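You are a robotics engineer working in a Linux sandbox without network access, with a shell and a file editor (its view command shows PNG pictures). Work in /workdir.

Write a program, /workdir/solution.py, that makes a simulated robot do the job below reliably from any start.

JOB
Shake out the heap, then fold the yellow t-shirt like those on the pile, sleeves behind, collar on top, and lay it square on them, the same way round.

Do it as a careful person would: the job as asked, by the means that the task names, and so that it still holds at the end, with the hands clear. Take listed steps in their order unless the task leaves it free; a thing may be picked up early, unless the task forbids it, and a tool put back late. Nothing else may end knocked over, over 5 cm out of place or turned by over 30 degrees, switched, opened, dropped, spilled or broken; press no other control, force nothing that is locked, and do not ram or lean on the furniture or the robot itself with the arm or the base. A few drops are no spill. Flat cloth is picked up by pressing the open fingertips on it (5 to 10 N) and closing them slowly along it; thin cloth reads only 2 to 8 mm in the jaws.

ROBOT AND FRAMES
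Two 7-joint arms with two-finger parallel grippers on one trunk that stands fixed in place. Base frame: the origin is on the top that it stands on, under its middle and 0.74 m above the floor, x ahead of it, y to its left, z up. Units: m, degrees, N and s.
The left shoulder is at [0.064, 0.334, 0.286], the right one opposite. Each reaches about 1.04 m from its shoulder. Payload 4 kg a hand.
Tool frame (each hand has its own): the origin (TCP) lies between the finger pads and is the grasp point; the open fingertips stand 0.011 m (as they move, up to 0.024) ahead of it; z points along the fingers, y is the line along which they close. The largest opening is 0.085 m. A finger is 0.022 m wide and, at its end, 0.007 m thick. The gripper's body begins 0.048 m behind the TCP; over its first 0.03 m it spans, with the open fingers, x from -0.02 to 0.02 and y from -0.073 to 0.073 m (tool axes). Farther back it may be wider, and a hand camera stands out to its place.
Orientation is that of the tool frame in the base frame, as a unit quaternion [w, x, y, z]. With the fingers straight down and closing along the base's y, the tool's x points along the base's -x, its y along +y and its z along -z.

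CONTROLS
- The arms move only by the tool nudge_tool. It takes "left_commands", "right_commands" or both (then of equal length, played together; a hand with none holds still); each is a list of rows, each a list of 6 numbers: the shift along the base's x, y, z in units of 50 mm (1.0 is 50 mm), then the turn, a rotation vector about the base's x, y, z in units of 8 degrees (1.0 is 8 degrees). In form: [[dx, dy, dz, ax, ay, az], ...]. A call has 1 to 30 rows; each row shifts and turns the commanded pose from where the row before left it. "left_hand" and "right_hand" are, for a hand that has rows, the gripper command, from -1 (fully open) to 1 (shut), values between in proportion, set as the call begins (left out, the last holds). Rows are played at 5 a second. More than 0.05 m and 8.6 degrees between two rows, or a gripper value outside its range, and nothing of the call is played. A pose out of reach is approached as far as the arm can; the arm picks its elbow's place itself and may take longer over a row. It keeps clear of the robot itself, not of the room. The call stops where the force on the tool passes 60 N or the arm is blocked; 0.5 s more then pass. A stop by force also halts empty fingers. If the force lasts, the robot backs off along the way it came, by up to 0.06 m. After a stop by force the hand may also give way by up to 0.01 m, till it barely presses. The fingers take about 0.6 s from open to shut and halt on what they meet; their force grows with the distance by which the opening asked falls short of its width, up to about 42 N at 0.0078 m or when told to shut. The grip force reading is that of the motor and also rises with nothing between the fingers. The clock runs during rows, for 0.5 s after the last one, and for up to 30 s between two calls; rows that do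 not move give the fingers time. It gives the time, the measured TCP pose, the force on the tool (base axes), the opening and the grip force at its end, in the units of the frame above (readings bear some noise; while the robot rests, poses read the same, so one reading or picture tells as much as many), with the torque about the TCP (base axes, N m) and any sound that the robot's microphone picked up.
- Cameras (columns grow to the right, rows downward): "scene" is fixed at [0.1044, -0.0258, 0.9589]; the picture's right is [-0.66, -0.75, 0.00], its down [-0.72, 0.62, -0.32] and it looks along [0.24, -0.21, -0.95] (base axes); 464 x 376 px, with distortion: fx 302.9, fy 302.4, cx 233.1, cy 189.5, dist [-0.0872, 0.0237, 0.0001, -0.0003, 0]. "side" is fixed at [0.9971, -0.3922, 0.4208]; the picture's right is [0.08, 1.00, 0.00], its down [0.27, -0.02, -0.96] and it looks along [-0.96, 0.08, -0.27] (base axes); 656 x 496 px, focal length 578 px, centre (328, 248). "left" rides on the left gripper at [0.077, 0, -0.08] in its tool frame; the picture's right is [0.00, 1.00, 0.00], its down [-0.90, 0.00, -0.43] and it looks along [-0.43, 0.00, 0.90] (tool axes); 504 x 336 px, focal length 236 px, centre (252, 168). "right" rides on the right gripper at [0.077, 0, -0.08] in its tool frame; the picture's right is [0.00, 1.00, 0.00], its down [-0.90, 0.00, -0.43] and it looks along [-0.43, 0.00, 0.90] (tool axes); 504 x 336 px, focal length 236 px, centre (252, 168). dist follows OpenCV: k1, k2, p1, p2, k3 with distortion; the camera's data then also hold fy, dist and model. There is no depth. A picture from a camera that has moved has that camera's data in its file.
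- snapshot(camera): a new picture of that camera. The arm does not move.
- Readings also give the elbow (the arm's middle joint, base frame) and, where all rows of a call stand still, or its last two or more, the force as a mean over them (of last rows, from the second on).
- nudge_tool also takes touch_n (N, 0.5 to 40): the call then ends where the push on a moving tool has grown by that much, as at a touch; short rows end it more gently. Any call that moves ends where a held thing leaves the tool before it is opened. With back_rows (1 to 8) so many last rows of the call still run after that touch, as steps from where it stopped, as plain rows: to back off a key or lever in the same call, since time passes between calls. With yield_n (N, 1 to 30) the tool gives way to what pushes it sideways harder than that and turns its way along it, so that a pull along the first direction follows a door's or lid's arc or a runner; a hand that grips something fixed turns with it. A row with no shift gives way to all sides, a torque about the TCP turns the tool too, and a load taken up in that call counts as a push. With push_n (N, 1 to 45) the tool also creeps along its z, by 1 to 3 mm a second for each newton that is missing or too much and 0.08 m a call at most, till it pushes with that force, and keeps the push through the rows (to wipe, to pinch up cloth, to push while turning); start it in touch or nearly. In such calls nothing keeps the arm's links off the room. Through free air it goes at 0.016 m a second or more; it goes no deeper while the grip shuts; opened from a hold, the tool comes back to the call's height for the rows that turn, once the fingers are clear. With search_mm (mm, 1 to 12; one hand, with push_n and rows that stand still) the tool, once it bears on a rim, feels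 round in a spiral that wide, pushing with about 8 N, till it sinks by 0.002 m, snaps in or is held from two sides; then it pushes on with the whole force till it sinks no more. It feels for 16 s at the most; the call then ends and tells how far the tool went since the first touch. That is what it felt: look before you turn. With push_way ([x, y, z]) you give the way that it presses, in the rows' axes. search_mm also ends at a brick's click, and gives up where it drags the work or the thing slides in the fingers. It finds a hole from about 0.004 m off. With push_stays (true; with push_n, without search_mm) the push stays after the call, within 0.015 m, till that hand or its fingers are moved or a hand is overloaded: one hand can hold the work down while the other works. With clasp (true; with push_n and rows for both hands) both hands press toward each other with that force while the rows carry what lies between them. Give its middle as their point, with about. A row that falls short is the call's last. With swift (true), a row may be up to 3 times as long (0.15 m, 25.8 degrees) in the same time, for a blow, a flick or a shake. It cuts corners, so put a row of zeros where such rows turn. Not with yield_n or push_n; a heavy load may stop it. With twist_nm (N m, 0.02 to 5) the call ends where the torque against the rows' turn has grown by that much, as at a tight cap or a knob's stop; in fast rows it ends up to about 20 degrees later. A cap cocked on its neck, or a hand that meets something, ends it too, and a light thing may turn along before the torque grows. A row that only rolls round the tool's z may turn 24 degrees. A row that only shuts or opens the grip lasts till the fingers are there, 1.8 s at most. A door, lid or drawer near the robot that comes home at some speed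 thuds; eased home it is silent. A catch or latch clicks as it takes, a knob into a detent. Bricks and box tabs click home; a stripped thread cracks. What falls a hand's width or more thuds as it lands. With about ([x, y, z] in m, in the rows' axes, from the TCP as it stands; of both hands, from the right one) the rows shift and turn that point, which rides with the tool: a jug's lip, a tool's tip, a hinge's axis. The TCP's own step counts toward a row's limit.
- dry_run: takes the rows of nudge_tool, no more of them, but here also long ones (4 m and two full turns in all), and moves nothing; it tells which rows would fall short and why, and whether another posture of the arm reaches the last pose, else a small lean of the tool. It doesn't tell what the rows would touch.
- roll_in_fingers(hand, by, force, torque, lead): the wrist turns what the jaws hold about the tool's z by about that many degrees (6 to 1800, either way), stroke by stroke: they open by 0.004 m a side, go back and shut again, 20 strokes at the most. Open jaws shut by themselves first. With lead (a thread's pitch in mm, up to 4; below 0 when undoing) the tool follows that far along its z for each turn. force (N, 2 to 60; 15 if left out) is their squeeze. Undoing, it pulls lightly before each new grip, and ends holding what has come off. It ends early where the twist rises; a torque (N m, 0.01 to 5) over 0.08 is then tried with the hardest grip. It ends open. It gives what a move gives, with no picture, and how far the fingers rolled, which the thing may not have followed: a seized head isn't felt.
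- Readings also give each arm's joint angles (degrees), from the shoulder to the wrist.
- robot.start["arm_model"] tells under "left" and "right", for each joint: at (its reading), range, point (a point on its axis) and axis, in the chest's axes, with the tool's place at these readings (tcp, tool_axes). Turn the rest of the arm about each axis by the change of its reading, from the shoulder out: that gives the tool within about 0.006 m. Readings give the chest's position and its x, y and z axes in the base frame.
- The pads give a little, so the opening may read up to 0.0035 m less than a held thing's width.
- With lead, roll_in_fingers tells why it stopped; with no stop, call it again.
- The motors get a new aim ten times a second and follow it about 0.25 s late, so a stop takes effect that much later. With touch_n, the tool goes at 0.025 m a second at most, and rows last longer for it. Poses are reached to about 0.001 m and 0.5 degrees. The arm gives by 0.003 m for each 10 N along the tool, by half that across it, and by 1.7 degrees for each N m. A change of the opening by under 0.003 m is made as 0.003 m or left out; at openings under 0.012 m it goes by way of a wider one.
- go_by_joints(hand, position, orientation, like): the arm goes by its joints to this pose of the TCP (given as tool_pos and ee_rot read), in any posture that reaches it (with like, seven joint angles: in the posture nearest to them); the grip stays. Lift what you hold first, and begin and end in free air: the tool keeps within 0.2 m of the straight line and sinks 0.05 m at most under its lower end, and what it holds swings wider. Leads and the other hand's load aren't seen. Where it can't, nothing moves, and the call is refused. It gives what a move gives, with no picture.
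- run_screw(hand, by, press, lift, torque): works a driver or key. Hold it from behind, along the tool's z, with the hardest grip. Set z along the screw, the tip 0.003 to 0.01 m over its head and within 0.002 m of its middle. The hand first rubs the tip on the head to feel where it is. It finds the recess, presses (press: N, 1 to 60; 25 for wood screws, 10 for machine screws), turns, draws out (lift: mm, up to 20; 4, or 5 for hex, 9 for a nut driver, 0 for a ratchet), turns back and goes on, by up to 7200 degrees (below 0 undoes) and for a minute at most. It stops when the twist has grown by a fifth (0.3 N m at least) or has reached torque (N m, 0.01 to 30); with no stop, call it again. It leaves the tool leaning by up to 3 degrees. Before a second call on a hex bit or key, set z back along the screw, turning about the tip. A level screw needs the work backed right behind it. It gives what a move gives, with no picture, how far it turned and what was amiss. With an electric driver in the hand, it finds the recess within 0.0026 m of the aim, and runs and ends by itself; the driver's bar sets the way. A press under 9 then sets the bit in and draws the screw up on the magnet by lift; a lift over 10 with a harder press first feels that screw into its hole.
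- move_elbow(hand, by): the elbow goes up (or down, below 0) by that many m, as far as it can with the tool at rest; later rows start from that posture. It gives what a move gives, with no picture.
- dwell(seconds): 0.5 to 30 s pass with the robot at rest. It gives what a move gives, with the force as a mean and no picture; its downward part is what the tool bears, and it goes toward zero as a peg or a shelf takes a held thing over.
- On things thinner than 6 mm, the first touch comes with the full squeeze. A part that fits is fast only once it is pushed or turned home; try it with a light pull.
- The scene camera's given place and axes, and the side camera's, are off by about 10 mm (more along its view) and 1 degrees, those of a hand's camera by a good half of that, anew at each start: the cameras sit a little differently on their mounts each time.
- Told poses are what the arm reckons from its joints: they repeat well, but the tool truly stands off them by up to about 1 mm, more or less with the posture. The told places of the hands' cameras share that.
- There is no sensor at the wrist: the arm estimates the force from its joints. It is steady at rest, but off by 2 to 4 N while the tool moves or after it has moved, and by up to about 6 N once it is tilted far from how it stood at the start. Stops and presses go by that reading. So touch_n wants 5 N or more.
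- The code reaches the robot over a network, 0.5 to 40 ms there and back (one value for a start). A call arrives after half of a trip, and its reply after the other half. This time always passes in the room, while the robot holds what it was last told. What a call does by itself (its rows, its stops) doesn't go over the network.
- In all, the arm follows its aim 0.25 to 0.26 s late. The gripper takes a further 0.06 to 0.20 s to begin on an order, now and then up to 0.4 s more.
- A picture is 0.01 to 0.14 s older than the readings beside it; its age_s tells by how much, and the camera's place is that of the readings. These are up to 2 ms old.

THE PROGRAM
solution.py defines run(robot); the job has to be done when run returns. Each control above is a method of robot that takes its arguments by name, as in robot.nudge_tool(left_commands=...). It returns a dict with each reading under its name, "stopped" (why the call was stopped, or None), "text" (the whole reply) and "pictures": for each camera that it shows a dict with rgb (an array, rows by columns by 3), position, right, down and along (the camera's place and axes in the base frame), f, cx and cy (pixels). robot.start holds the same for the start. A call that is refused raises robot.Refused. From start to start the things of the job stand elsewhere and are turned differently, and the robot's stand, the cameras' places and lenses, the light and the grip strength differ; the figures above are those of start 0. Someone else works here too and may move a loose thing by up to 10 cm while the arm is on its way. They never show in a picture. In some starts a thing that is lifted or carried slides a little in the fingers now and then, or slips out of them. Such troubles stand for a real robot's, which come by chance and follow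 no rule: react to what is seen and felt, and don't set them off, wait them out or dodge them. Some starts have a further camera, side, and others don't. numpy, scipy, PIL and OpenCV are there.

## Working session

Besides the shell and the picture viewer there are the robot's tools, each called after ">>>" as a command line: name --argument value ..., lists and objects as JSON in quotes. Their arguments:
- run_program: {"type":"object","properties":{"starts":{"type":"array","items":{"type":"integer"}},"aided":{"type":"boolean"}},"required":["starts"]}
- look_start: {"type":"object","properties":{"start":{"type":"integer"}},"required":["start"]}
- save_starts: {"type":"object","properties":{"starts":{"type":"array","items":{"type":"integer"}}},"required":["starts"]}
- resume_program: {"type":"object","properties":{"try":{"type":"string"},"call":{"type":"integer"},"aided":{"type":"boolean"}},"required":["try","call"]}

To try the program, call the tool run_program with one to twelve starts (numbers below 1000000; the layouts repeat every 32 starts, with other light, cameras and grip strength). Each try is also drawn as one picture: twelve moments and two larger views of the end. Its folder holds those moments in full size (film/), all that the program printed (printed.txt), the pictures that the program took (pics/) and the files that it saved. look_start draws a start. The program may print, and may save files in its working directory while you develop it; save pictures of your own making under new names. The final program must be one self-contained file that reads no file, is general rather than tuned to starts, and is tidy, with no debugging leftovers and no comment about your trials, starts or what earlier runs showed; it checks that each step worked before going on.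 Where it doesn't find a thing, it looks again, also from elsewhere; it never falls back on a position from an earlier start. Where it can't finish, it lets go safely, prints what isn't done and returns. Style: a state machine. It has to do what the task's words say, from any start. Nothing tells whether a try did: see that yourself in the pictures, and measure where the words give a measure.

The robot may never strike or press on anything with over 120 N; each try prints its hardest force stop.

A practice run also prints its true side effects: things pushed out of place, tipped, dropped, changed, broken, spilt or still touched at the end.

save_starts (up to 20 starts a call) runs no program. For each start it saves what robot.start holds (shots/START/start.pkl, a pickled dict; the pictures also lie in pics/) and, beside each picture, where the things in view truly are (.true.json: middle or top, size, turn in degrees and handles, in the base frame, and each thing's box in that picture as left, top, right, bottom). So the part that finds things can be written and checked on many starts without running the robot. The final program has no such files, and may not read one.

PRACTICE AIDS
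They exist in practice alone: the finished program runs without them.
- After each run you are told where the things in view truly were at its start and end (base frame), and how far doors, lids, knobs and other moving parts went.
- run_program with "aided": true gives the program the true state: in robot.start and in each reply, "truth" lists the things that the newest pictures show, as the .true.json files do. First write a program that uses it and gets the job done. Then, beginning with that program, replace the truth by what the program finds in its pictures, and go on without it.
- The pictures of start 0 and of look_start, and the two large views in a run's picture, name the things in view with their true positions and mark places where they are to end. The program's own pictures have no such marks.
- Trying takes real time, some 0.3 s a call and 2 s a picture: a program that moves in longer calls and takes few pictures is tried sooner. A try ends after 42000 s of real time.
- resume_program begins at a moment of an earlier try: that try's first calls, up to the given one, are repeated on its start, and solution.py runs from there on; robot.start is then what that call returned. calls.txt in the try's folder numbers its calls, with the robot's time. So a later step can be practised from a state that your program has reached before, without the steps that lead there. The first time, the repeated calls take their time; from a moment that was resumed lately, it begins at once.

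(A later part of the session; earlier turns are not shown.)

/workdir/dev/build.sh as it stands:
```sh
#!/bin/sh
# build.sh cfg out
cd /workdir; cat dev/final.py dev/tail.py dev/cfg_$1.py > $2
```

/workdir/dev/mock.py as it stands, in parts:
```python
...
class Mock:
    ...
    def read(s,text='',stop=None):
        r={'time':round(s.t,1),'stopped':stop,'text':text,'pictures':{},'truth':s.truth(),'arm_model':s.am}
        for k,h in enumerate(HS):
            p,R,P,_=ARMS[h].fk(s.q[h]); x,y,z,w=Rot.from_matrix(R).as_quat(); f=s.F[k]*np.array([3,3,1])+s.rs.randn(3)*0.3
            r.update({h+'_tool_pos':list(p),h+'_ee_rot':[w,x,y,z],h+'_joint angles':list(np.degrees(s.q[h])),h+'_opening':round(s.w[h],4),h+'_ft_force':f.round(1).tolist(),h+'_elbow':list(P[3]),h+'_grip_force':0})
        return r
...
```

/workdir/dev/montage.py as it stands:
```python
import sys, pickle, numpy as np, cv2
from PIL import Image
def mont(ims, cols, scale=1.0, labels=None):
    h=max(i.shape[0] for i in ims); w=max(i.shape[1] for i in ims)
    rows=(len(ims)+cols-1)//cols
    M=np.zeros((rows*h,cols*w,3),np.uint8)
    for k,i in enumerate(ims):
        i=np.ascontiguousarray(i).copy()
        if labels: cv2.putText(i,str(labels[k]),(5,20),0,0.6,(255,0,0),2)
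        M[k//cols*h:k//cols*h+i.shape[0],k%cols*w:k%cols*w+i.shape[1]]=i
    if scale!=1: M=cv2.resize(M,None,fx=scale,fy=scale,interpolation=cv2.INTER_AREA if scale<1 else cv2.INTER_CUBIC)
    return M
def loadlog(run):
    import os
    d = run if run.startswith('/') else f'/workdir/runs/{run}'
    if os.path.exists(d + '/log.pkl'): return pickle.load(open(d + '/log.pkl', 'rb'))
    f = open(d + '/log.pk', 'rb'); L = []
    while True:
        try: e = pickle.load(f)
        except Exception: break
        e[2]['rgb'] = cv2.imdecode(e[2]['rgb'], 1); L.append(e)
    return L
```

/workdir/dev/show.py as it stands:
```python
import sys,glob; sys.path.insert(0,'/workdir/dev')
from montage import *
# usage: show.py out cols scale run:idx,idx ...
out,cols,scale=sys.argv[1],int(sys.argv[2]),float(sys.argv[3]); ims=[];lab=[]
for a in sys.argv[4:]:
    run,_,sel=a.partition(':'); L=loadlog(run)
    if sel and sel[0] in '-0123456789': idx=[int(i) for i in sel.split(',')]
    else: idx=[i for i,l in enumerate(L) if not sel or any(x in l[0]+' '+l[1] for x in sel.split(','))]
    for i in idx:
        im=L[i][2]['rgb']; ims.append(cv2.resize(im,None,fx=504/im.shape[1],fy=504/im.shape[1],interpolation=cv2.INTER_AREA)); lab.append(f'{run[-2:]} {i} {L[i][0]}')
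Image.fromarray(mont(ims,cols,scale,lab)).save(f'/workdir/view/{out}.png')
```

```bash
cd /workdir; ls -t mock | head -3; ls -t view | head -3; f=$(find /workdir -name log.txt -mmin -10 | head -1); echo $f; grep -E "STATE|PRINT|>" $f | head -60; tail -22 $f; cat dev/mf.py
```

```text
t1.pkl
p.py
m4.pkl
a.png
c.png
b.png
/workdir/runs/t1/log.txt
STATE SURVEY t 0 face_up False span None grabs 0
   > rectangle ('[0.328, 0.291] -15.6', array([0.216, 0.245]))
STATE PICK_UP t 2.7 face_up False span None grabs 0
STATE REGRASP t 14.6 face_up False span None grabs 0
   > lowest_tail [ 0.415 -0.019  0.366]
STATE REGRASP t 25.2 face_up False span None grabs 1
   > lowest_tail [ 0.434 -0.029  0.294]
STATE REGRASP t 35.3 face_up False span None grabs 2
   > lowest_tail [0.45  0.023 0.27 ]
STATE LAY_OUT t 44.9 face_up False span 0.4949999999954673 grabs 3
   > fit (np.float64(0.0249), '[0.241, -0.159] -4.0', 'print', 13)
   > fit (np.float64(0.0099), '[0.124, -0.021] -18.0', 'print', 13)
   > fit (np.float64(0.0155), '[0.114, -0.126] 16.0', 'print', 13)
STATE TAKE_TIPS t 54.3 face_up False span 0.4949999999954673 grabs 3
   > corner (array([ 0.458, -0.044]), 'near', array([ 0.473, -0.041]), 10)
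   > corner (None, 'near', array([ 0.07 , -0.285]), -108)
PRINT TAKE_TIPS: a corner is not where it should be.
STATE RECOVER t 55.0 face_up False span 0.4949999999954673 grabs 3
PRINT halted at RECOVER
      r [0.38, -0.13, 0.445] [0, 5, 0] 0.085 [-0.1, 0.5, -0.1] [-6, 11, -53, 69, 13, 100, -43] e [0.14, -0.35, 0.7]
49 LAY_OUT joints 0  t 54.3 real 141 stop None
      l [0.215, 0.15, 0.06] [-90, -22, -20] 0.0039 [-0.0, -0.8, -0.1] [-20, 39, -46, 135, 0, 30, 67] e [0.3, 0.42, 0.62]
      r [0.38, -0.13, 0.445] [0, 5, 0] 0.085 [-0.4, 0.0, 0.0] [40, 6, 7, 70, 2, 99, -33] e [0.1, -0.3, 0.7]
50 snap right  idx 12
      truth [[0.248, 0.164, 0.075], [0.379, -0.045, 0.001], [0.234, -0.337, 0.003], [0.46, -0.05, 0.001]] [0.296, -0.257, 0.001] 0 0.097
   > fit (np.float64(0.0249), '[0.241, -0.159] -4.0', 'print', 13)
   > fit (np.float64(0.0099), '[0.124, -0.021] -18.0', 'print', 13)
   > fit (np.float64(0.0155), '[0.114, -0.126] 16.0', 'print', 13)
STATE TAKE_TIPS t 54.3 face_up False span 0.4949999999954673 grabs 3
51 TAKE_TIPS nudge 1 left_hand=0.29 t 55.0 real 142 stop None
      l [0.215, 0.15, 0.06] [-90, -22, -20] 0.03 [0.0, -0.3, -0.1] [-20, 39, -46, 135, 0, 30, 67] e [0.3, 0.42, 0.62]
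      r [0.38, -0.13, 0.445] [0, 5, 0] 0.085 [0.6, 0.3, -0.1] [40, 6, 7, 70, 2, 99, -33] e [0.1, -0.3, 0.7]
   > corner (array([ 0.458, -0.044]), 'near', array([ 0.473, -0.041]), 10)
   > corner (None, 'near', array([ 0.07 , -0.285]), -108)
PRINT TAKE_TIPS: a corner is not where it should be.
STATE RECOVER t 55.0 face_up False span 0.4949999999954673 grabs 3
PRINT halted at RECOVER
52 snap side end idx 13
      truth [[0.24, 0.186, 0.001], [0.379, -0.045, 0.001], [0.234, -0.337, 0.003], [0.46, -0.05, 0.001]] [0.296, -0.257, 0.001] 0 0.022
53 snap scene end idx 14
      truth [[0.24, 0.186, 0.001], [0.379, -0.045, 0.001], [0.234, -0.337, 0.003], [0.46, -0.05, 0.001]] [0.296, -0.257, 0.001] 0 0.022
import sys; sys.path.insert(0,'/workdir/dev')
from montage import *
# mf.py name t0 t1 n cols scale
F=[f for f in pickle.load(open(f'/workdir/runs/{sys.argv[1]}/film.pkl','rb')) if float(sys.argv[2])<=f[0]<=float(sys.argv[3])]
n,cols=int(sys.argv[4]),int(sys.argv[5]); F=[F[int(i)] for i in np.unique(np.linspace(0,len(F)-1,n).round())]
Image.fromarray(mont([cv2.imdecode(f[1],1)[:,70:434] for f in F],cols,float(sys.argv[6]),['%.1f'%f[0] for f in F])).save('/workdir/view/a.png')
```

```bash
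cd /workdir; sh dev/build.sh real solution.py; python3 -c "import ast;ast.parse(open('solution.py').read())"
```

```text
(no output)
```

>>> run_program --starts '[0,2,3,9]' --aided true

```text
start 0: the program ran to its end; ended at 170 s after 239 calls; force stops 0; side effects: tw tee is still touched; picture: runs/010_start0/film.png
truly, at the start (base frame, m): yellow t-shirt middle [0.324, -0.142, 0.035], its own corners (two of the hem, then the upper outer ends) [[0.243, -0.138, 0.002], [0.319, -0.119, 0.001], [0.341, -0.24, 0.001], [0.263, -0.069, 0.003]], the middle of its top edge [0.415, -0.195, 0.002], 17% lying open; blue plug middle [0.345, -0.614, 0.006], turned 90.0 degrees; red plug middle [0.307, -0.626, 0.006], turned 90.0 degrees; yellow plug middle [0.269, -0.614, 0.006], turned 90.0 degrees; brown plug middle [0.231, -0.626, 0.006], turned 90.0 degrees; green plug middle [0.193, -0.602, 0.006], turned 90.0 degrees
truly, at the end (base frame, m): yellow t-shirt middle [0.436, -0.02, 0.509], its own corners (two of the hem, then the upper outer ends) [[0.364, -0.064, 0.47], [0.399, -0.046, 0.513], [0.483, -0.069, 0.427], [0.408, 0.052, 0.347]], the middle of its top edge [0.471, -0.06, 0.38], 9% lying open; folded blue t-shirt middle [0.375, 0.314, 0.031], turned 90.0 degrees; folded green t-shirt middle [0.367, 0.311, 0.01], turned 87.0 degrees
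halted at REGRASP

start 2: the program ran to its end; ended at 129 s after 145 calls; force stops 0; side effects: tw tee is still touched; picture: runs/010_start2/film.png
truly, at the start (base frame, m): yellow t-shirt middle [0.325, -0.164, 0.037], its own corners (two of the hem, then the upper outer ends) [[0.337, -0.232, 0.002], [0.307, -0.188, 0.002], [0.315, -0.054, 0.001], [0.388, -0.178, 0.005]], the middle of its top edge [0.331, -0.13, 0.058], 16% lying open; blue plug middle [0.345, -0.614, 0.006], turned 90.0 degrees; red plug middle [0.307, -0.626, 0.006], turned 90.0 degrees; yellow plug middle [0.269, -0.614, 0.006], turned 90.0 degrees; brown plug middle [0.231, -0.626, 0.006], turned 90.0 degrees; green plug middle [0.193, -0.602, 0.006], turned 90.0 degrees
truly, at the end (base frame, m): yellow t-shirt middle [0.422, -0.185, 0.384], its own corners (two of the hem, then the upper outer ends) [[0.443, -0.16, 0.569], [0.441, -0.213, 0.419], [0.302, -0.211, 0.172], [0.503, -0.153, 0.286]], the middle of its top edge [0.447, -0.26, 0.218], 14% lying open
REGRASP: the left hand holds no cloth.
halted at RECOVER

start 3: the program ran to its end; ended at 245 s after 293 calls; force stops 0; side effects: tw tee is still touched; picture: runs/010_start3/film.png
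truly, at the start (base frame, m): yellow t-shirt middle [0.305, -0.14, 0.037], its own corners (two of the hem, then the upper outer ends) [[0.293, -0.072, 0.002], [0.323, -0.117, 0.002], [0.315, -0.25, 0.001], [0.242, -0.126, 0.005]], the middle of its top edge [0.298, -0.174, 0.058], 16% lying open; blue plug middle [0.345, -0.614, 0.006], turned 90.0 degrees; red plug middle [0.307, -0.626, 0.006], turned 90.0 degrees; yellow plug middle [0.269, -0.614, 0.006], turned 90.0 degrees; brown plug middle [0.231, -0.626, 0.006], turned 90.0 degrees; green plug middle [0.193, -0.602, 0.006], turned 90.0 degrees
truly, at the end (base frame, m): yellow t-shirt middle [0.557, -0.143, 0.338], its own corners (two of the hem, then the upper outer ends) [[0.567, -0.31, 0.097], [0.639, 0.017, 0.138], [0.541, 0.114, 0.481], [0.547, -0.369, 0.474]], the middle of its top edge [0.574, -0.136, 0.349], 18% lying open
halted at LAY_OUT

start 9: the program ran to its end; ended at 234 s after 226 calls; force stops 0; side effects: none; picture: runs/010_start9/film.png
truly, at the start (base frame, m): yellow t-shirt middle [0.306, -0.162, 0.035], its own corners (two of the hem, then the upper outer ends) [[0.387, -0.167, 0.002], [0.311, -0.185, 0.001], [0.289, -0.064, 0.001], [0.367, -0.235, 0.003]], the middle of its top edge [0.215, -0.109, 0.002], 17% lying open; blue plug middle [0.345, -0.614, 0.006], turned 90.0 degrees; red plug middle [0.307, -0.626, 0.006], turned 90.0 degrees; yellow plug middle [0.269, -0.614, 0.006], turned 90.0 degrees; brown plug middle [0.231, -0.626, 0.006], turned 90.0 degrees; green plug middle [0.193, -0.602, 0.006], turned 90.0 degrees
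truly, at the end (base frame, m): yellow t-shirt middle [0.457, 0.317, 0.022], its own corners (two of the hem, then the upper outer ends) [[0.317, 0.299, 0.05], [0.239, 0.386, 0.045], [0.536, 0.255, 0.014], [0.56, 0.278, 0.016]], the middle of its top edge [0.569, 0.252, -0.077], 40% lying open; folded blue t-shirt middle [0.329, 0.34, 0.031], turned 88.0 degrees; folded green t-shirt middle [0.32, 0.339, 0.01], turned 86.0 degrees
INSPECT: the shirt does not lie square on the pile.
halted at RECOVER
```

```bash
cd /workdir; for s in 0 2 3 9; do echo == $s; grep -E "STATE|PRINT|REFUSED|   > (fit|lowest|rect|body|collar|cuff)" runs/010_start$s/log.txt | cut -c1-220; done
```

```text
== 0
STATE SURVEY t 0.0 face_up False span None grabs 0
   > rectangle ('[0.373, 0.311] 0.0', array([0.202, 0.226]))
STATE PICK_UP t 4.2 face_up False span None grabs 0
STATE REGRASP t 23.5 face_up False span None grabs 0
   > lowest_tail [0.447 0.088 0.338]
STATE REGRASP t 38.5 face_up False span None grabs 0
   > lowest_tail [0.444 0.107 0.334]
STATE REGRASP t 50.9 face_up False span None grabs 0
   > lowest_tail [0.44  0.108 0.334]
STATE REGRASP t 62.3 face_up False span None grabs 0
   > lowest_tail [0.44  0.111 0.334]
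STATE REGRASP t 75.8 face_up False span None grabs 0
   > lowest_tail [0.44  0.111 0.334]
STATE REGRASP t 89.5 face_up False span None grabs 0
   > lowest_tail [0.44  0.108 0.334]
STATE REGRASP t 102.4 face_up False span None grabs 0
   > lowest_tail [0.44  0.108 0.334]
STATE REGRASP t 117.0 face_up False span None grabs 0
   > lowest_tail [0.44  0.108 0.334]
STATE REGRASP t 131.7 face_up False span None grabs 0
   > lowest_tail [0.436 0.108 0.334]
STATE REGRASP t 145.5 face_up False span None grabs 0
   > lowest_tail [0.44  0.108 0.334]
STATE REGRASP t 157.1 face_up False span None grabs 0
   > lowest_tail [0.44  0.111 0.334]
STATE REGRASP t 169.7 face_up False span None grabs 0
PRINT halted at REGRASP
== 2
STATE SURVEY t 0.0 face_up False span None grabs 0
   > rectangle ('[0.349, 0.295] -17.8', array([0.201, 0.225]))
STATE PICK_UP t 3.8 face_up False span None grabs 0
STATE REGRASP t 21.3 face_up False span None grabs 0
   > lowest_tail [ 0.39  -0.08   0.394]
STATE REGRASP t 35.9 face_up False span None grabs 1
   > lowest_tail [0.473 0.012 0.306]
STATE REGRASP t 56.5 face_up False span None grabs 2
   > lowest_tail [ 0.468 -0.059  0.342]
STATE REGRASP t 74.8 face_up False span None grabs 3
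   > lowest_tail [ 0.383 -0.1    0.346]
STATE REGRASP t 93.9 face_up False span None grabs 3
   > lowest_tail [ 0.394 -0.092  0.346]
STATE REGRASP t 109.6 face_up False span None grabs 3
   > lowest_tail [ 0.389 -0.124  0.342]
PRINT REGRASP: the left hand holds no cloth.
STATE RECOVER t 129.3 face_up False span None grabs 4
PRINT halted at RECOVER
== 3
STATE SURVEY t 0.0 face_up False span None grabs 0
   > rectangle ('[0.38, 0.329] 2.9', array([0.206, 0.229]))
STATE PICK_UP t 4.4 face_up False span None grabs 0
STATE REGRASP t 23.3 face_up False span None grabs 0
   > lowest_tail [ 0.458 -0.004  0.25 ]
STATE REGRASP t 37.6 face_up False span None grabs 1
   > lowest_tail [ 0.459 -0.099  0.35 ]
STATE REGRASP t 51.9 face_up False span None grabs 1
   > lowest_tail [ 0.477 -0.118  0.35 ]
STATE REGRASP t 70.2 face_up False span None grabs 1
   > lowest_tail [ 0.481 -0.115  0.35 ]
STATE REGRASP t 85.1 face_up False span None grabs 1
   > lowest_tail [ 0.46  -0.107  0.354]
STATE REGRASP t 97.8 face_up False span None grabs 1
   > lowest_tail [ 0.47  -0.108  0.354]
STATE REGRASP t 110.3 face_up False span None grabs 1
   > lowest_tail [ 0.459 -0.091  0.354]
STATE REGRASP t 122.9 face_up False span None grabs 1
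   > lowest_tail [ 0.46  -0.091  0.354]
STATE REGRASP t 139.6 face_up False span None grabs 1
   > lowest_tail [ 0.46  -0.091  0.354]
STATE REGRASP t 152.0 face_up False span None grabs 1
   > lowest_tail [ 0.447 -0.043  0.354]
STATE REGRASP t 167.0 face_up False span None grabs 2
   > lowest_tail [0.437 0.025 0.334]
STATE REGRASP t 186.1 face_up False span None grabs 3
   > lowest_tail [0.435 0.08  0.334]
STATE REGRASP t 199.6 face_up False span None grabs 4
   > lowest_tail [ 0.403 -0.004  0.302]
STATE LAY_OUT t 211.9 face_up False span 0.4628321501052729 grabs 5
   > fit (np.float64(0.0147), '[0.138, -0.208] 16.0', 'print', 0)
   > fit (np.float64(0.0182), '[0.244, -0.095] -14.0', 'print', 0)
   > fit (np.float64(0.0038), '[0.21, -0.175] 2.0', 'print', 0)
STATE TAKE_TIPS t 231.2 face_up False span 0.4628321501052729 grabs 5
STATE LAY_OUT t 244.6 face_up False span 0.46 grabs 5
PRINT halted at LAY_OUT
== 9
STATE SURVEY t 0.0 face_up False span None grabs 0
   > rectangle ('[0.331, 0.341] 0.0', array([0.201, 0.225]))
STATE PICK_UP t 4.4 face_up False span None grabs 0
STATE REGRASP t 23.2 face_up False span None grabs 0
   > lowest_tail [0.445 0.033 0.334]
STATE REGRASP t 39.3 face_up False span None grabs 1
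   > lowest_tail [ 0.462 -0.02   0.31 ]
STATE REGRASP t 56.7 face_up False span None grabs 2
   > lowest_tail [ 0.494 -0.02   0.334]
STATE REGRASP t 69.8 face_up False span None grabs 3
   > lowest_tail [0.39  0.027 0.314]
STATE LAY_OUT t 89.0 face_up False span 0.45031187250023275 grabs 4
   > fit (np.float64(0.0188), '[0.224, -0.156] 0.0', 'print', 0)
   > fit (np.float64(0.0194), '[0.214, -0.103] -18.0', 'print', 0)
   > fit (np.float64(0.007), '[0.17, -0.167] -12.0', 'print', 0)
STATE TAKE_TIPS t 100.3 face_up False span 0.45031187250023275 grabs 4
STATE LAY_OUT t 109.7 face_up False span 0.45382355980426403 grabs 4
   > fit (np.float64(0.0052), '[0.159, -0.143] 4.0', 'print', 0)
   > fit (np.float64(0.013), '[0.235, -0.132] 18.0', 'print', 0)
   > fit (np.float64(0.0108), '[0.248, -0.123] -16.0', 'print', 0)
STATE TAKE_HEM t 120.1 face_up False span 0.45382355980426403 grabs 4
STATE DRAPE t 137.3 face_up False span 0.306 grabs 4
   > rectangle ('[0.331, 0.343] 0.0', array([0.198, 0.226]))
   > body_frame ('[0.129, -0.091] -9.2', [(-175, 172), (-179, 178), (-178, 176), (-177, 176), (-176, 176), (-176, 178), (-210, 243), (-226, 277), (-211, 191)], 'print', 0)
   > cuff [0.267 0.356]
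   > cuff [0.227 0.383]
STATE FOLD_LEFT t 150.0 face_up False span 0.306 grabs 4
   > body_frame ('[0.129, -0.091] -9.2', [(-175, 172), (-179, 178), (-178, 176), (-177, 176), (-176, 176), (-176, 178), (-210, 243), (-226, 277), (-211, 191)], 'print', 0)
   > cuff [0.267 0.356]
   > body_frame ('[0.122, -0.122] -10.2', [(-127, 136), (-135, 135), (-134, 136), (-135, 136), (-135, 133), (-132, 134), (-161, 138), (-179, 135), (-174, 128), (-56, -56)], 'print', 0)
STATE FOLD_RIGHT t 170.2 face_up False span 0.306 grabs 4
   > body_frame ('[0.122, -0.122] -10.1', [(-127, 136), (-135, 135), (-134, 136), (-135, 136), (-135, 133), (-132, 134), (-161, 138), (-179, 135), (-174, 128), (-56, -56)], 'print', 0)
   > cuff [0.182 0.39 ]
   > body_frame ('[0.124, -0.096] -10.4', [(-92, 95), (-94, 96), (-98, 97), (-98, 98), (-96, 99), (-93, 100), (-90, 105), (-89, 104), (-91, 107), (-81, -42)], 'print', 0)
STATE FOLD_HALF t 187.0 face_up False span 0.306 grabs 4
   > body_frame ('[0.124, -0.096] -10.4', [(-92, 95), (-94, 96), (-98, 97), (-98, 98), (-96, 99), (-93, 100), (-90, 105), (-89, 104), (-91, 107), (-81, -42)], 'print', 0)
   > collar_frame [0.539, -0.151] -10.4
STATE STACK t 205.6 face_up False span 0.306 grabs 4
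   > rectangle ('[0.331, 0.343] 0.0', array([0.202, 0.226]))
   > rectangle ('[0.427, -0.139] -11.0', array([0.213, 0.243]))
STATE INSPECT t 230.8 face_up False span 0.306 grabs 4
PRINT INSPECT: the shirt does not lie square on the pile.
STATE RECOVER t 234.2 face_up False span 0.306 grabs 4
PRINT halted at RECOVER
```

View /workdir/runs/010_start9/film.png

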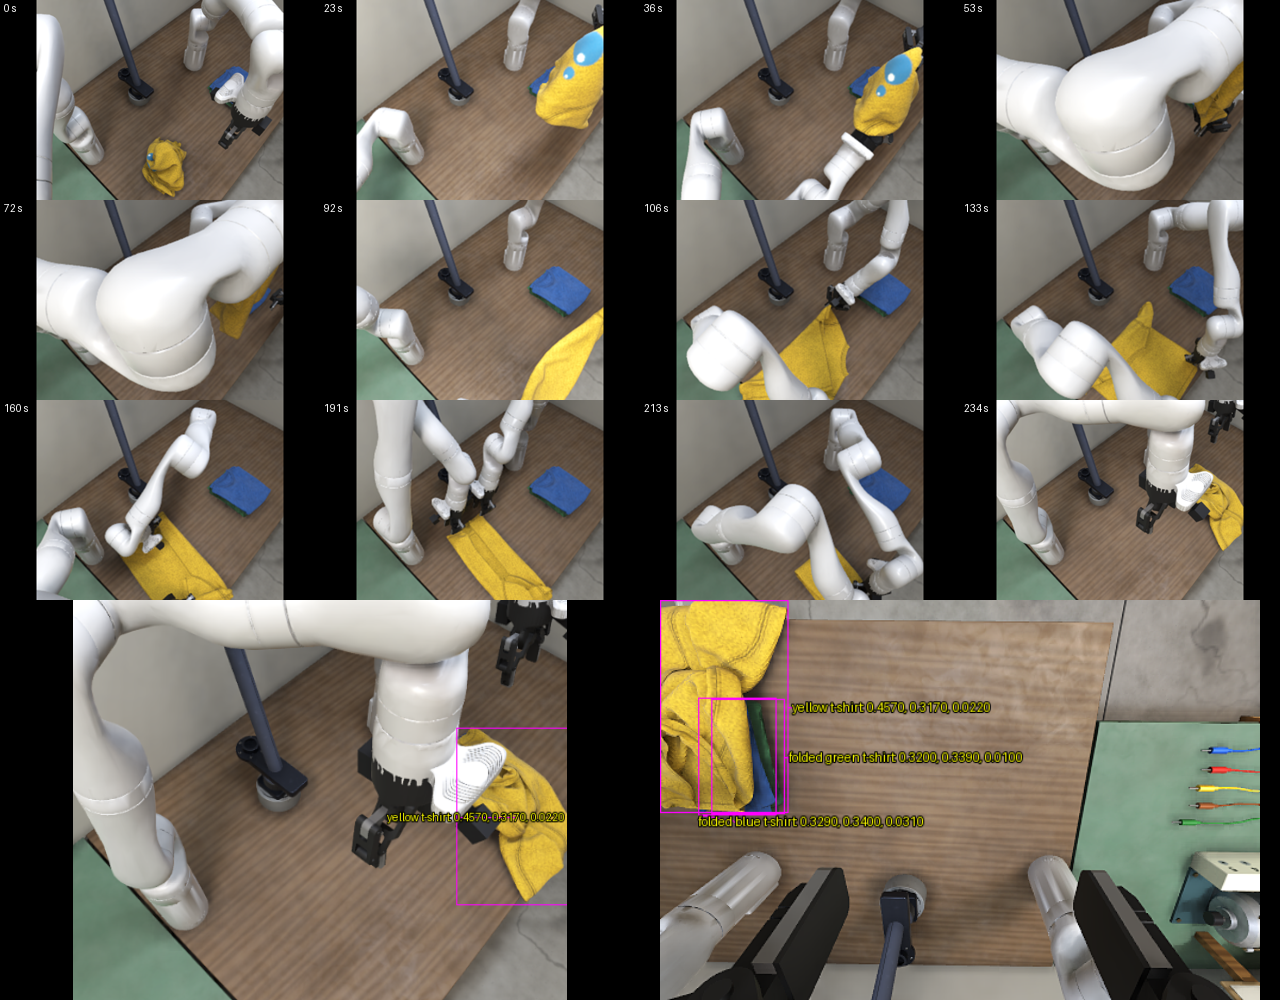

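```bash
cd /workdir; grep -E "snap|STATE" runs/010_start9/log.txt | awk '/STATE/{printf "\n%s: ",$2} /snap/{printf "%s%s ", substr($3,1,1) ($4=="w"?"w":""), $NF}'; echo; python3 dev/show.py a 3 1.0 "010_start9:FOLD_HALF left,FOLD_HALF right,STACK left,STACK right,INSPECT left"
```

```text
SURVEY: sw0 r1 l2 
PICK_UP: sw3 sw4 l5 sw6 sw7 sw8 sw9 
REGRASP: sw10 r11 sw12 r13 sw14 r15 sw16 r17 sw18 sw19 sw20 sw21 
REGRASP: sw22 l23 sw24 l25 sw26 l27 sw28 sw29 sw30 sw31 
REGRASP: sw32 r33 sw34 r35 sw36 r37 sw38 sw39 sw40 sw41 
REGRASP: sw42 l43 sw44 l45 sw46 l47 sw48 sw49 sw50 
LAY_OUT: sw51 sw52 sw53 sw54 r55 
TAKE_TIPS: sw56 r57 sw58 sw59 sw60 sw61 
LAY_OUT: sw62 sw63 sw64 sw65 r66 
TAKE_HEM: sw67 sw68 l69 r70 sw71 sw72 sw73 sw74 sw75 
DRAPE: sw76 sw77 sw78 sw79 l80 r81 
FOLD_LEFT: sw82 sw83 sw84 sw85 sw86 sw87 sw88 sw89 r90 
FOLD_RIGHT: sw91 sw92 sw93 sw94 sw95 sw96 sw97 sw98 r99 
FOLD_HALF: sw100 sw101 sw102 sw103 sw104 l105 r106 sw107 sw108 sw109 sw110 r111 
STACK: l112 sw113 sw114 sw115 sw116 sw117 sw118 sw119 sw120 sw121 
INSPECT: sw122 l123 
RECOVER: s124 s125 
```

View /workdir/view/a.png

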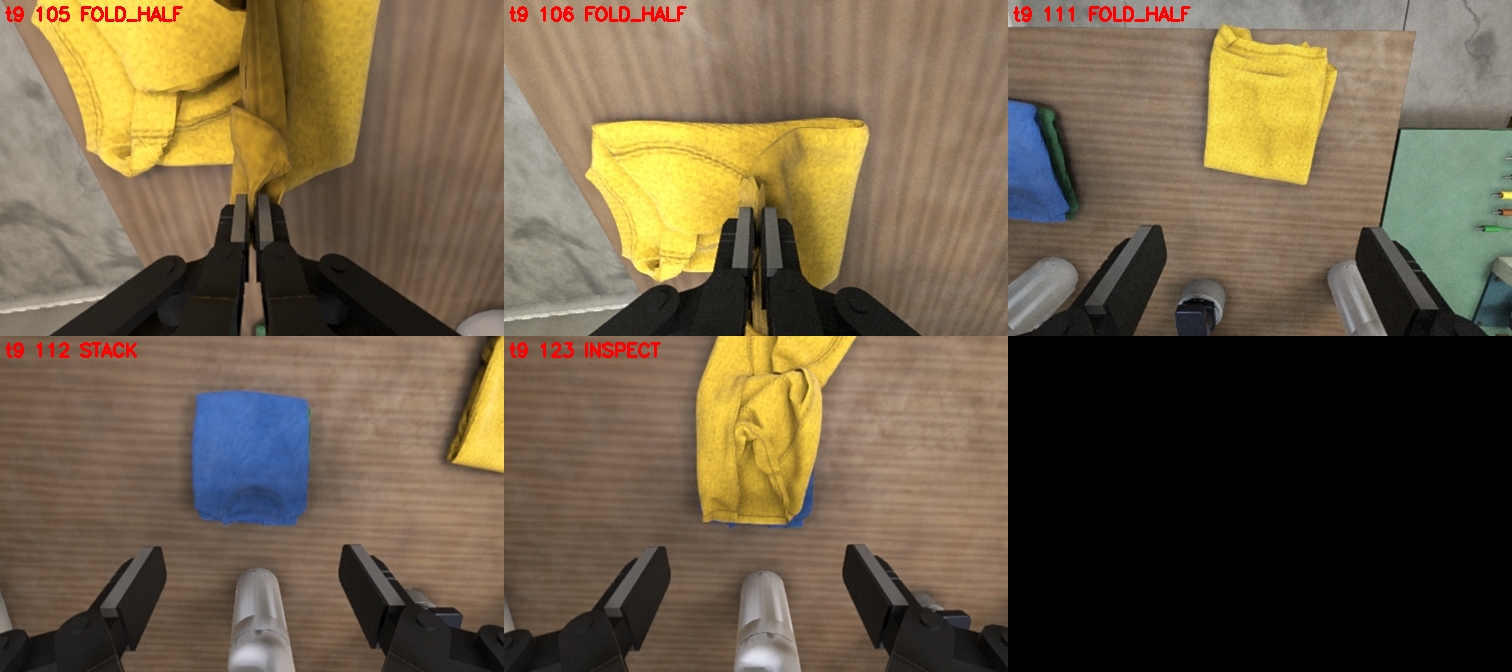

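```bash
cd /workdir; python3 dev/show.py a 3 1.0 010_start9:113,114,115,116,117,118,119,120,121; awk '/STATE STACK/,/STATE INSPECT/' runs/010_start9/log.txt | cut -c1-200
```

```text
STATE STACK t 205.6 face_up False span 0.306 grabs 4
203 snap left  idx 112
      truth [[0.521, -0.169, 0.014], [0.547, -0.105, 0.015], [0.43, -0.174, 0.012], [0.44, -0.144, 0.016]] [0.532, -0.143, 0.002] 0.26 0.04
      pile [0.329, 0.34, 0.031] -2.0
   > rectangle ('[0.331, 0.343] 0.0', array([0.202, 0.226]))
   > rectangle ('[0.427, -0.139] -11.0', array([0.213, 0.243]))
   > corner (array([ 0.563, -0.066]), 'near', array([ 0.549, -0.054]), 34)
   > corner (array([ 0.516, -0.248]), 'near', array([ 0.508, -0.263]), -56)
204 STACK nudge 9 left_hand=-0.22 right_hand=-0.22 t 210.7 real 5562 stop None
      l [0.546, -0.077, 0.073] [124, -5, -4] 0.0525 [-2.3, 0.7, 0.8] [49, 59, 32, 55, -34, 76, -144] e [0.3, 0.06, 0.5]
      r [0.504, -0.231, 0.073] [34, -3, 5] 0.0525 [-0.4, -1.3, 0.3] [15, 36, 10, 100, -15, 49, 38] e [0.3, -0.27, 0.63]
205 snap side w idx 113
      truth [[0.521, -0.169, 0.014], [0.547, -0.105, 0.015], [0.43, -0.174, 0.012], [0.44, -0.144, 0.016]] [0.532, -0.143, 0.002] 0.26 0.04
206 STACK nudge 2  t 212.3 real 5592 stop None
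      l [0.545, -0.077, 0.007] [124, -5, -3] 0.0525 [-2.6, 1.2, -1.3] [49, 63, 31, 58, -36, 69, -143] e [0.31, 0.05, 0.47]
      r [0.504, -0.232, 0.007] [34, -4, 5] 0.0525 [-1.0, -0.8, 0.8] [14, 43, 8, 102, -17, 40, 40] e [0.34, -0.27, 0.59]
207 snap side w idx 114
      truth [[0.522, -0.17, 0.011], [0.547, -0.105, 0.014], [0.43, -0.174, 0.012], [0.44, -0.145, 0.015]] [0.532, -0.143, 0.002] 0.26 0.04
208 STACK nudge 3 push_n=7 t 213.5 real 5628 stop None
      l [0.542, -0.09, -0.001] [124, -5, -3] 0.0528 [-1.5, -0.5, 1.5] [50, 65, 31, 56, -36, 69, -144] e [0.31, 0.04, 0.46]
      r [0.507, -0.219, 0.002] [34, -4, 5] 0.0525 [-1.0, -2.5, 3.4] [15, 44, 8, 101, -17, 40, 39] e [0.34, -0.26, 0.59]
209 snap side w idx 115
      truth [[0.522, -0.162, 0.015], [0.543, -0.119, 0.013], [0.429, -0.17, 0.012], [0.439, -0.142, 0.017]] [0.527, -0.147, 0.011] 0.24 0.04
210 STACK nudge 1 push_n=7 left_hand=1 right_hand=1 t 219.0 real 5818 stop None
      l [0.542, -0.093, 0.005] [124, -5, -4] 0.0061 [-4.8, -1.0, 7.2] [50, 64, 31, 56, -36, 70, -144] e [0.31, 0.04, 0.47]
      r [0.507, -0.217, 0.004] [34, -4, 5] 0.0024 [-0.7, 0.6, 7.4] [15, 44, 8, 101, -17, 40, 38] e [0.34, -0.26, 0.59]
211 snap side w idx 116
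      truth [[0.527, -0.165, 0.009], [0.554, -0.112, 0.016], [0.439, -0.173, 0.012], [0.451, -0.144, 0.016]] [0.541, -0.145, 0.005] 0.24 0.041
212 STACK nudge 9  t 221.3 real 5891 stop None
      l [0.457, -0.074, 0.305] [79, -5, -24] 0.004 [-1.4, 3.1, -2.5] [42, 27, 17, 74, -32, 75, -100] e [0.21, 0.2, 0.66]
      r [0.433, -0.205, 0.308] [79, 5, 24] 0.0024 [-0.2, -0.7, -0.7] [-17, 7, -16, 101, -24, 70, 88] e [0.11, -0.35, 0.7]
213 snap side w idx 117
      truth [[0.448, -0.157, 0.253], [0.45, -0.091, 0.322], [0.44, -0.174, 0.013], [0.452, -0.144, 0.016]] [0.54, -0.142, 0.004] 0.17 0.332
214 STACK nudge 10  t 224.7 real 5984 stop None
      l [0.479, 0.406, 0.249] [90, 0, -25] 0.004 [-1.3, 0.2, -2.4] [-7, 27, 32, 87, -33, 87, -45] e [0.25, 0.36, 0.66]
      r [0.478, 0.279, 0.25] [90, 0, 25] 0.0024 [-0.5, 0.1, -0.4] [41, 50, -21, 44, 1, 68, 37] e [0.3, -0.12, 0.56]
215 snap side w idx 118
      truth [[0.504, 0.321, 0.191], [0.476, 0.388, 0.267], [0.531, 0.255, 0.014], [0.556, 0.275, 0.018]] [0.568, 0.24, -0.072] 0.18 0.276
216 STACK nudge 11  t 228.2 real 6087 stop None
      l [0.256, 0.409, 0.066] [40, -10, -30] 0.004 [-2.4, 3.1, -1.7] [-29, 34, 21, 125, -28, 57, 32] e [0.26, 0.45, 0.64]
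      r [0.256, 0.278, 0.066] [140, -10, 30] 0.0024 [-0.8, 0.4, 0.8] [39, 51, -36, 92, 10, 22, 73] e [0.32, -0.13, 0.55]
217 snap side w idx 119
      truth [[0.313, 0.307, 0.067], [0.238, 0.403, 0.08], [0.536, 0.255, 0.014], [0.56, 0.278, 0.016]] [0.57, 0.252, -0.077] 0.39 0.093
218 STACK nudge 1 left_hand=0.29 right_hand=0.29 t 229.3 real 6120 stop None
      l [0.256, 0.409, 0.066] [40, -10, -30] 0.0301 [-2.9, 3.0, -2.4] [-29, 34, 21, 125, -27, 57, 32] e [0.26, 0.45, 0.64]
      r [0.256, 0.278, 0.066] [140, -10, 30] 0.0304 [-0.9, 0.3, 0.7] [39, 51, -36, 92, 10, 22, 73] e [0.32, -0.13, 0.55]
219 snap side w idx 120
      truth [[0.317, 0.299, 0.049], [0.239, 0.387, 0.045], [0.536, 0.255, 0.014], [0.56, 0.278, 0.016]] [0.569, 0.252, -0.077] 0.4 0.086
220 STACK nudge 4  t 230.8 real 6147 stop None
      l [0.241, 0.453, 0.16] [40, -10, -30] 0.0301 [-2.6, 0.3, -1.9] [-31, 23, 26, 116, -17, 75, 27] e [0.2, 0.42, 0.67]
      r [0.241, 0.233, 0.16] [140, -10, 30] 0.0304 [-1.1, 0.0, -1.4] [32, 39, -43, 97, 7, 29, 72] e [0.28, -0.2, 0.62]
221 snap side w idx 121
      truth [[0.317, 0.299, 0.05], [0.239, 0.386, 0.045], [0.536, 0.255, 0.014], [0.56, 0.278, 0.016]] [0.569, 0.252, -0.077] 0.4 0.086
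STATE INSPECT t 230.8 face_up False span 0.306 grabs 4
```

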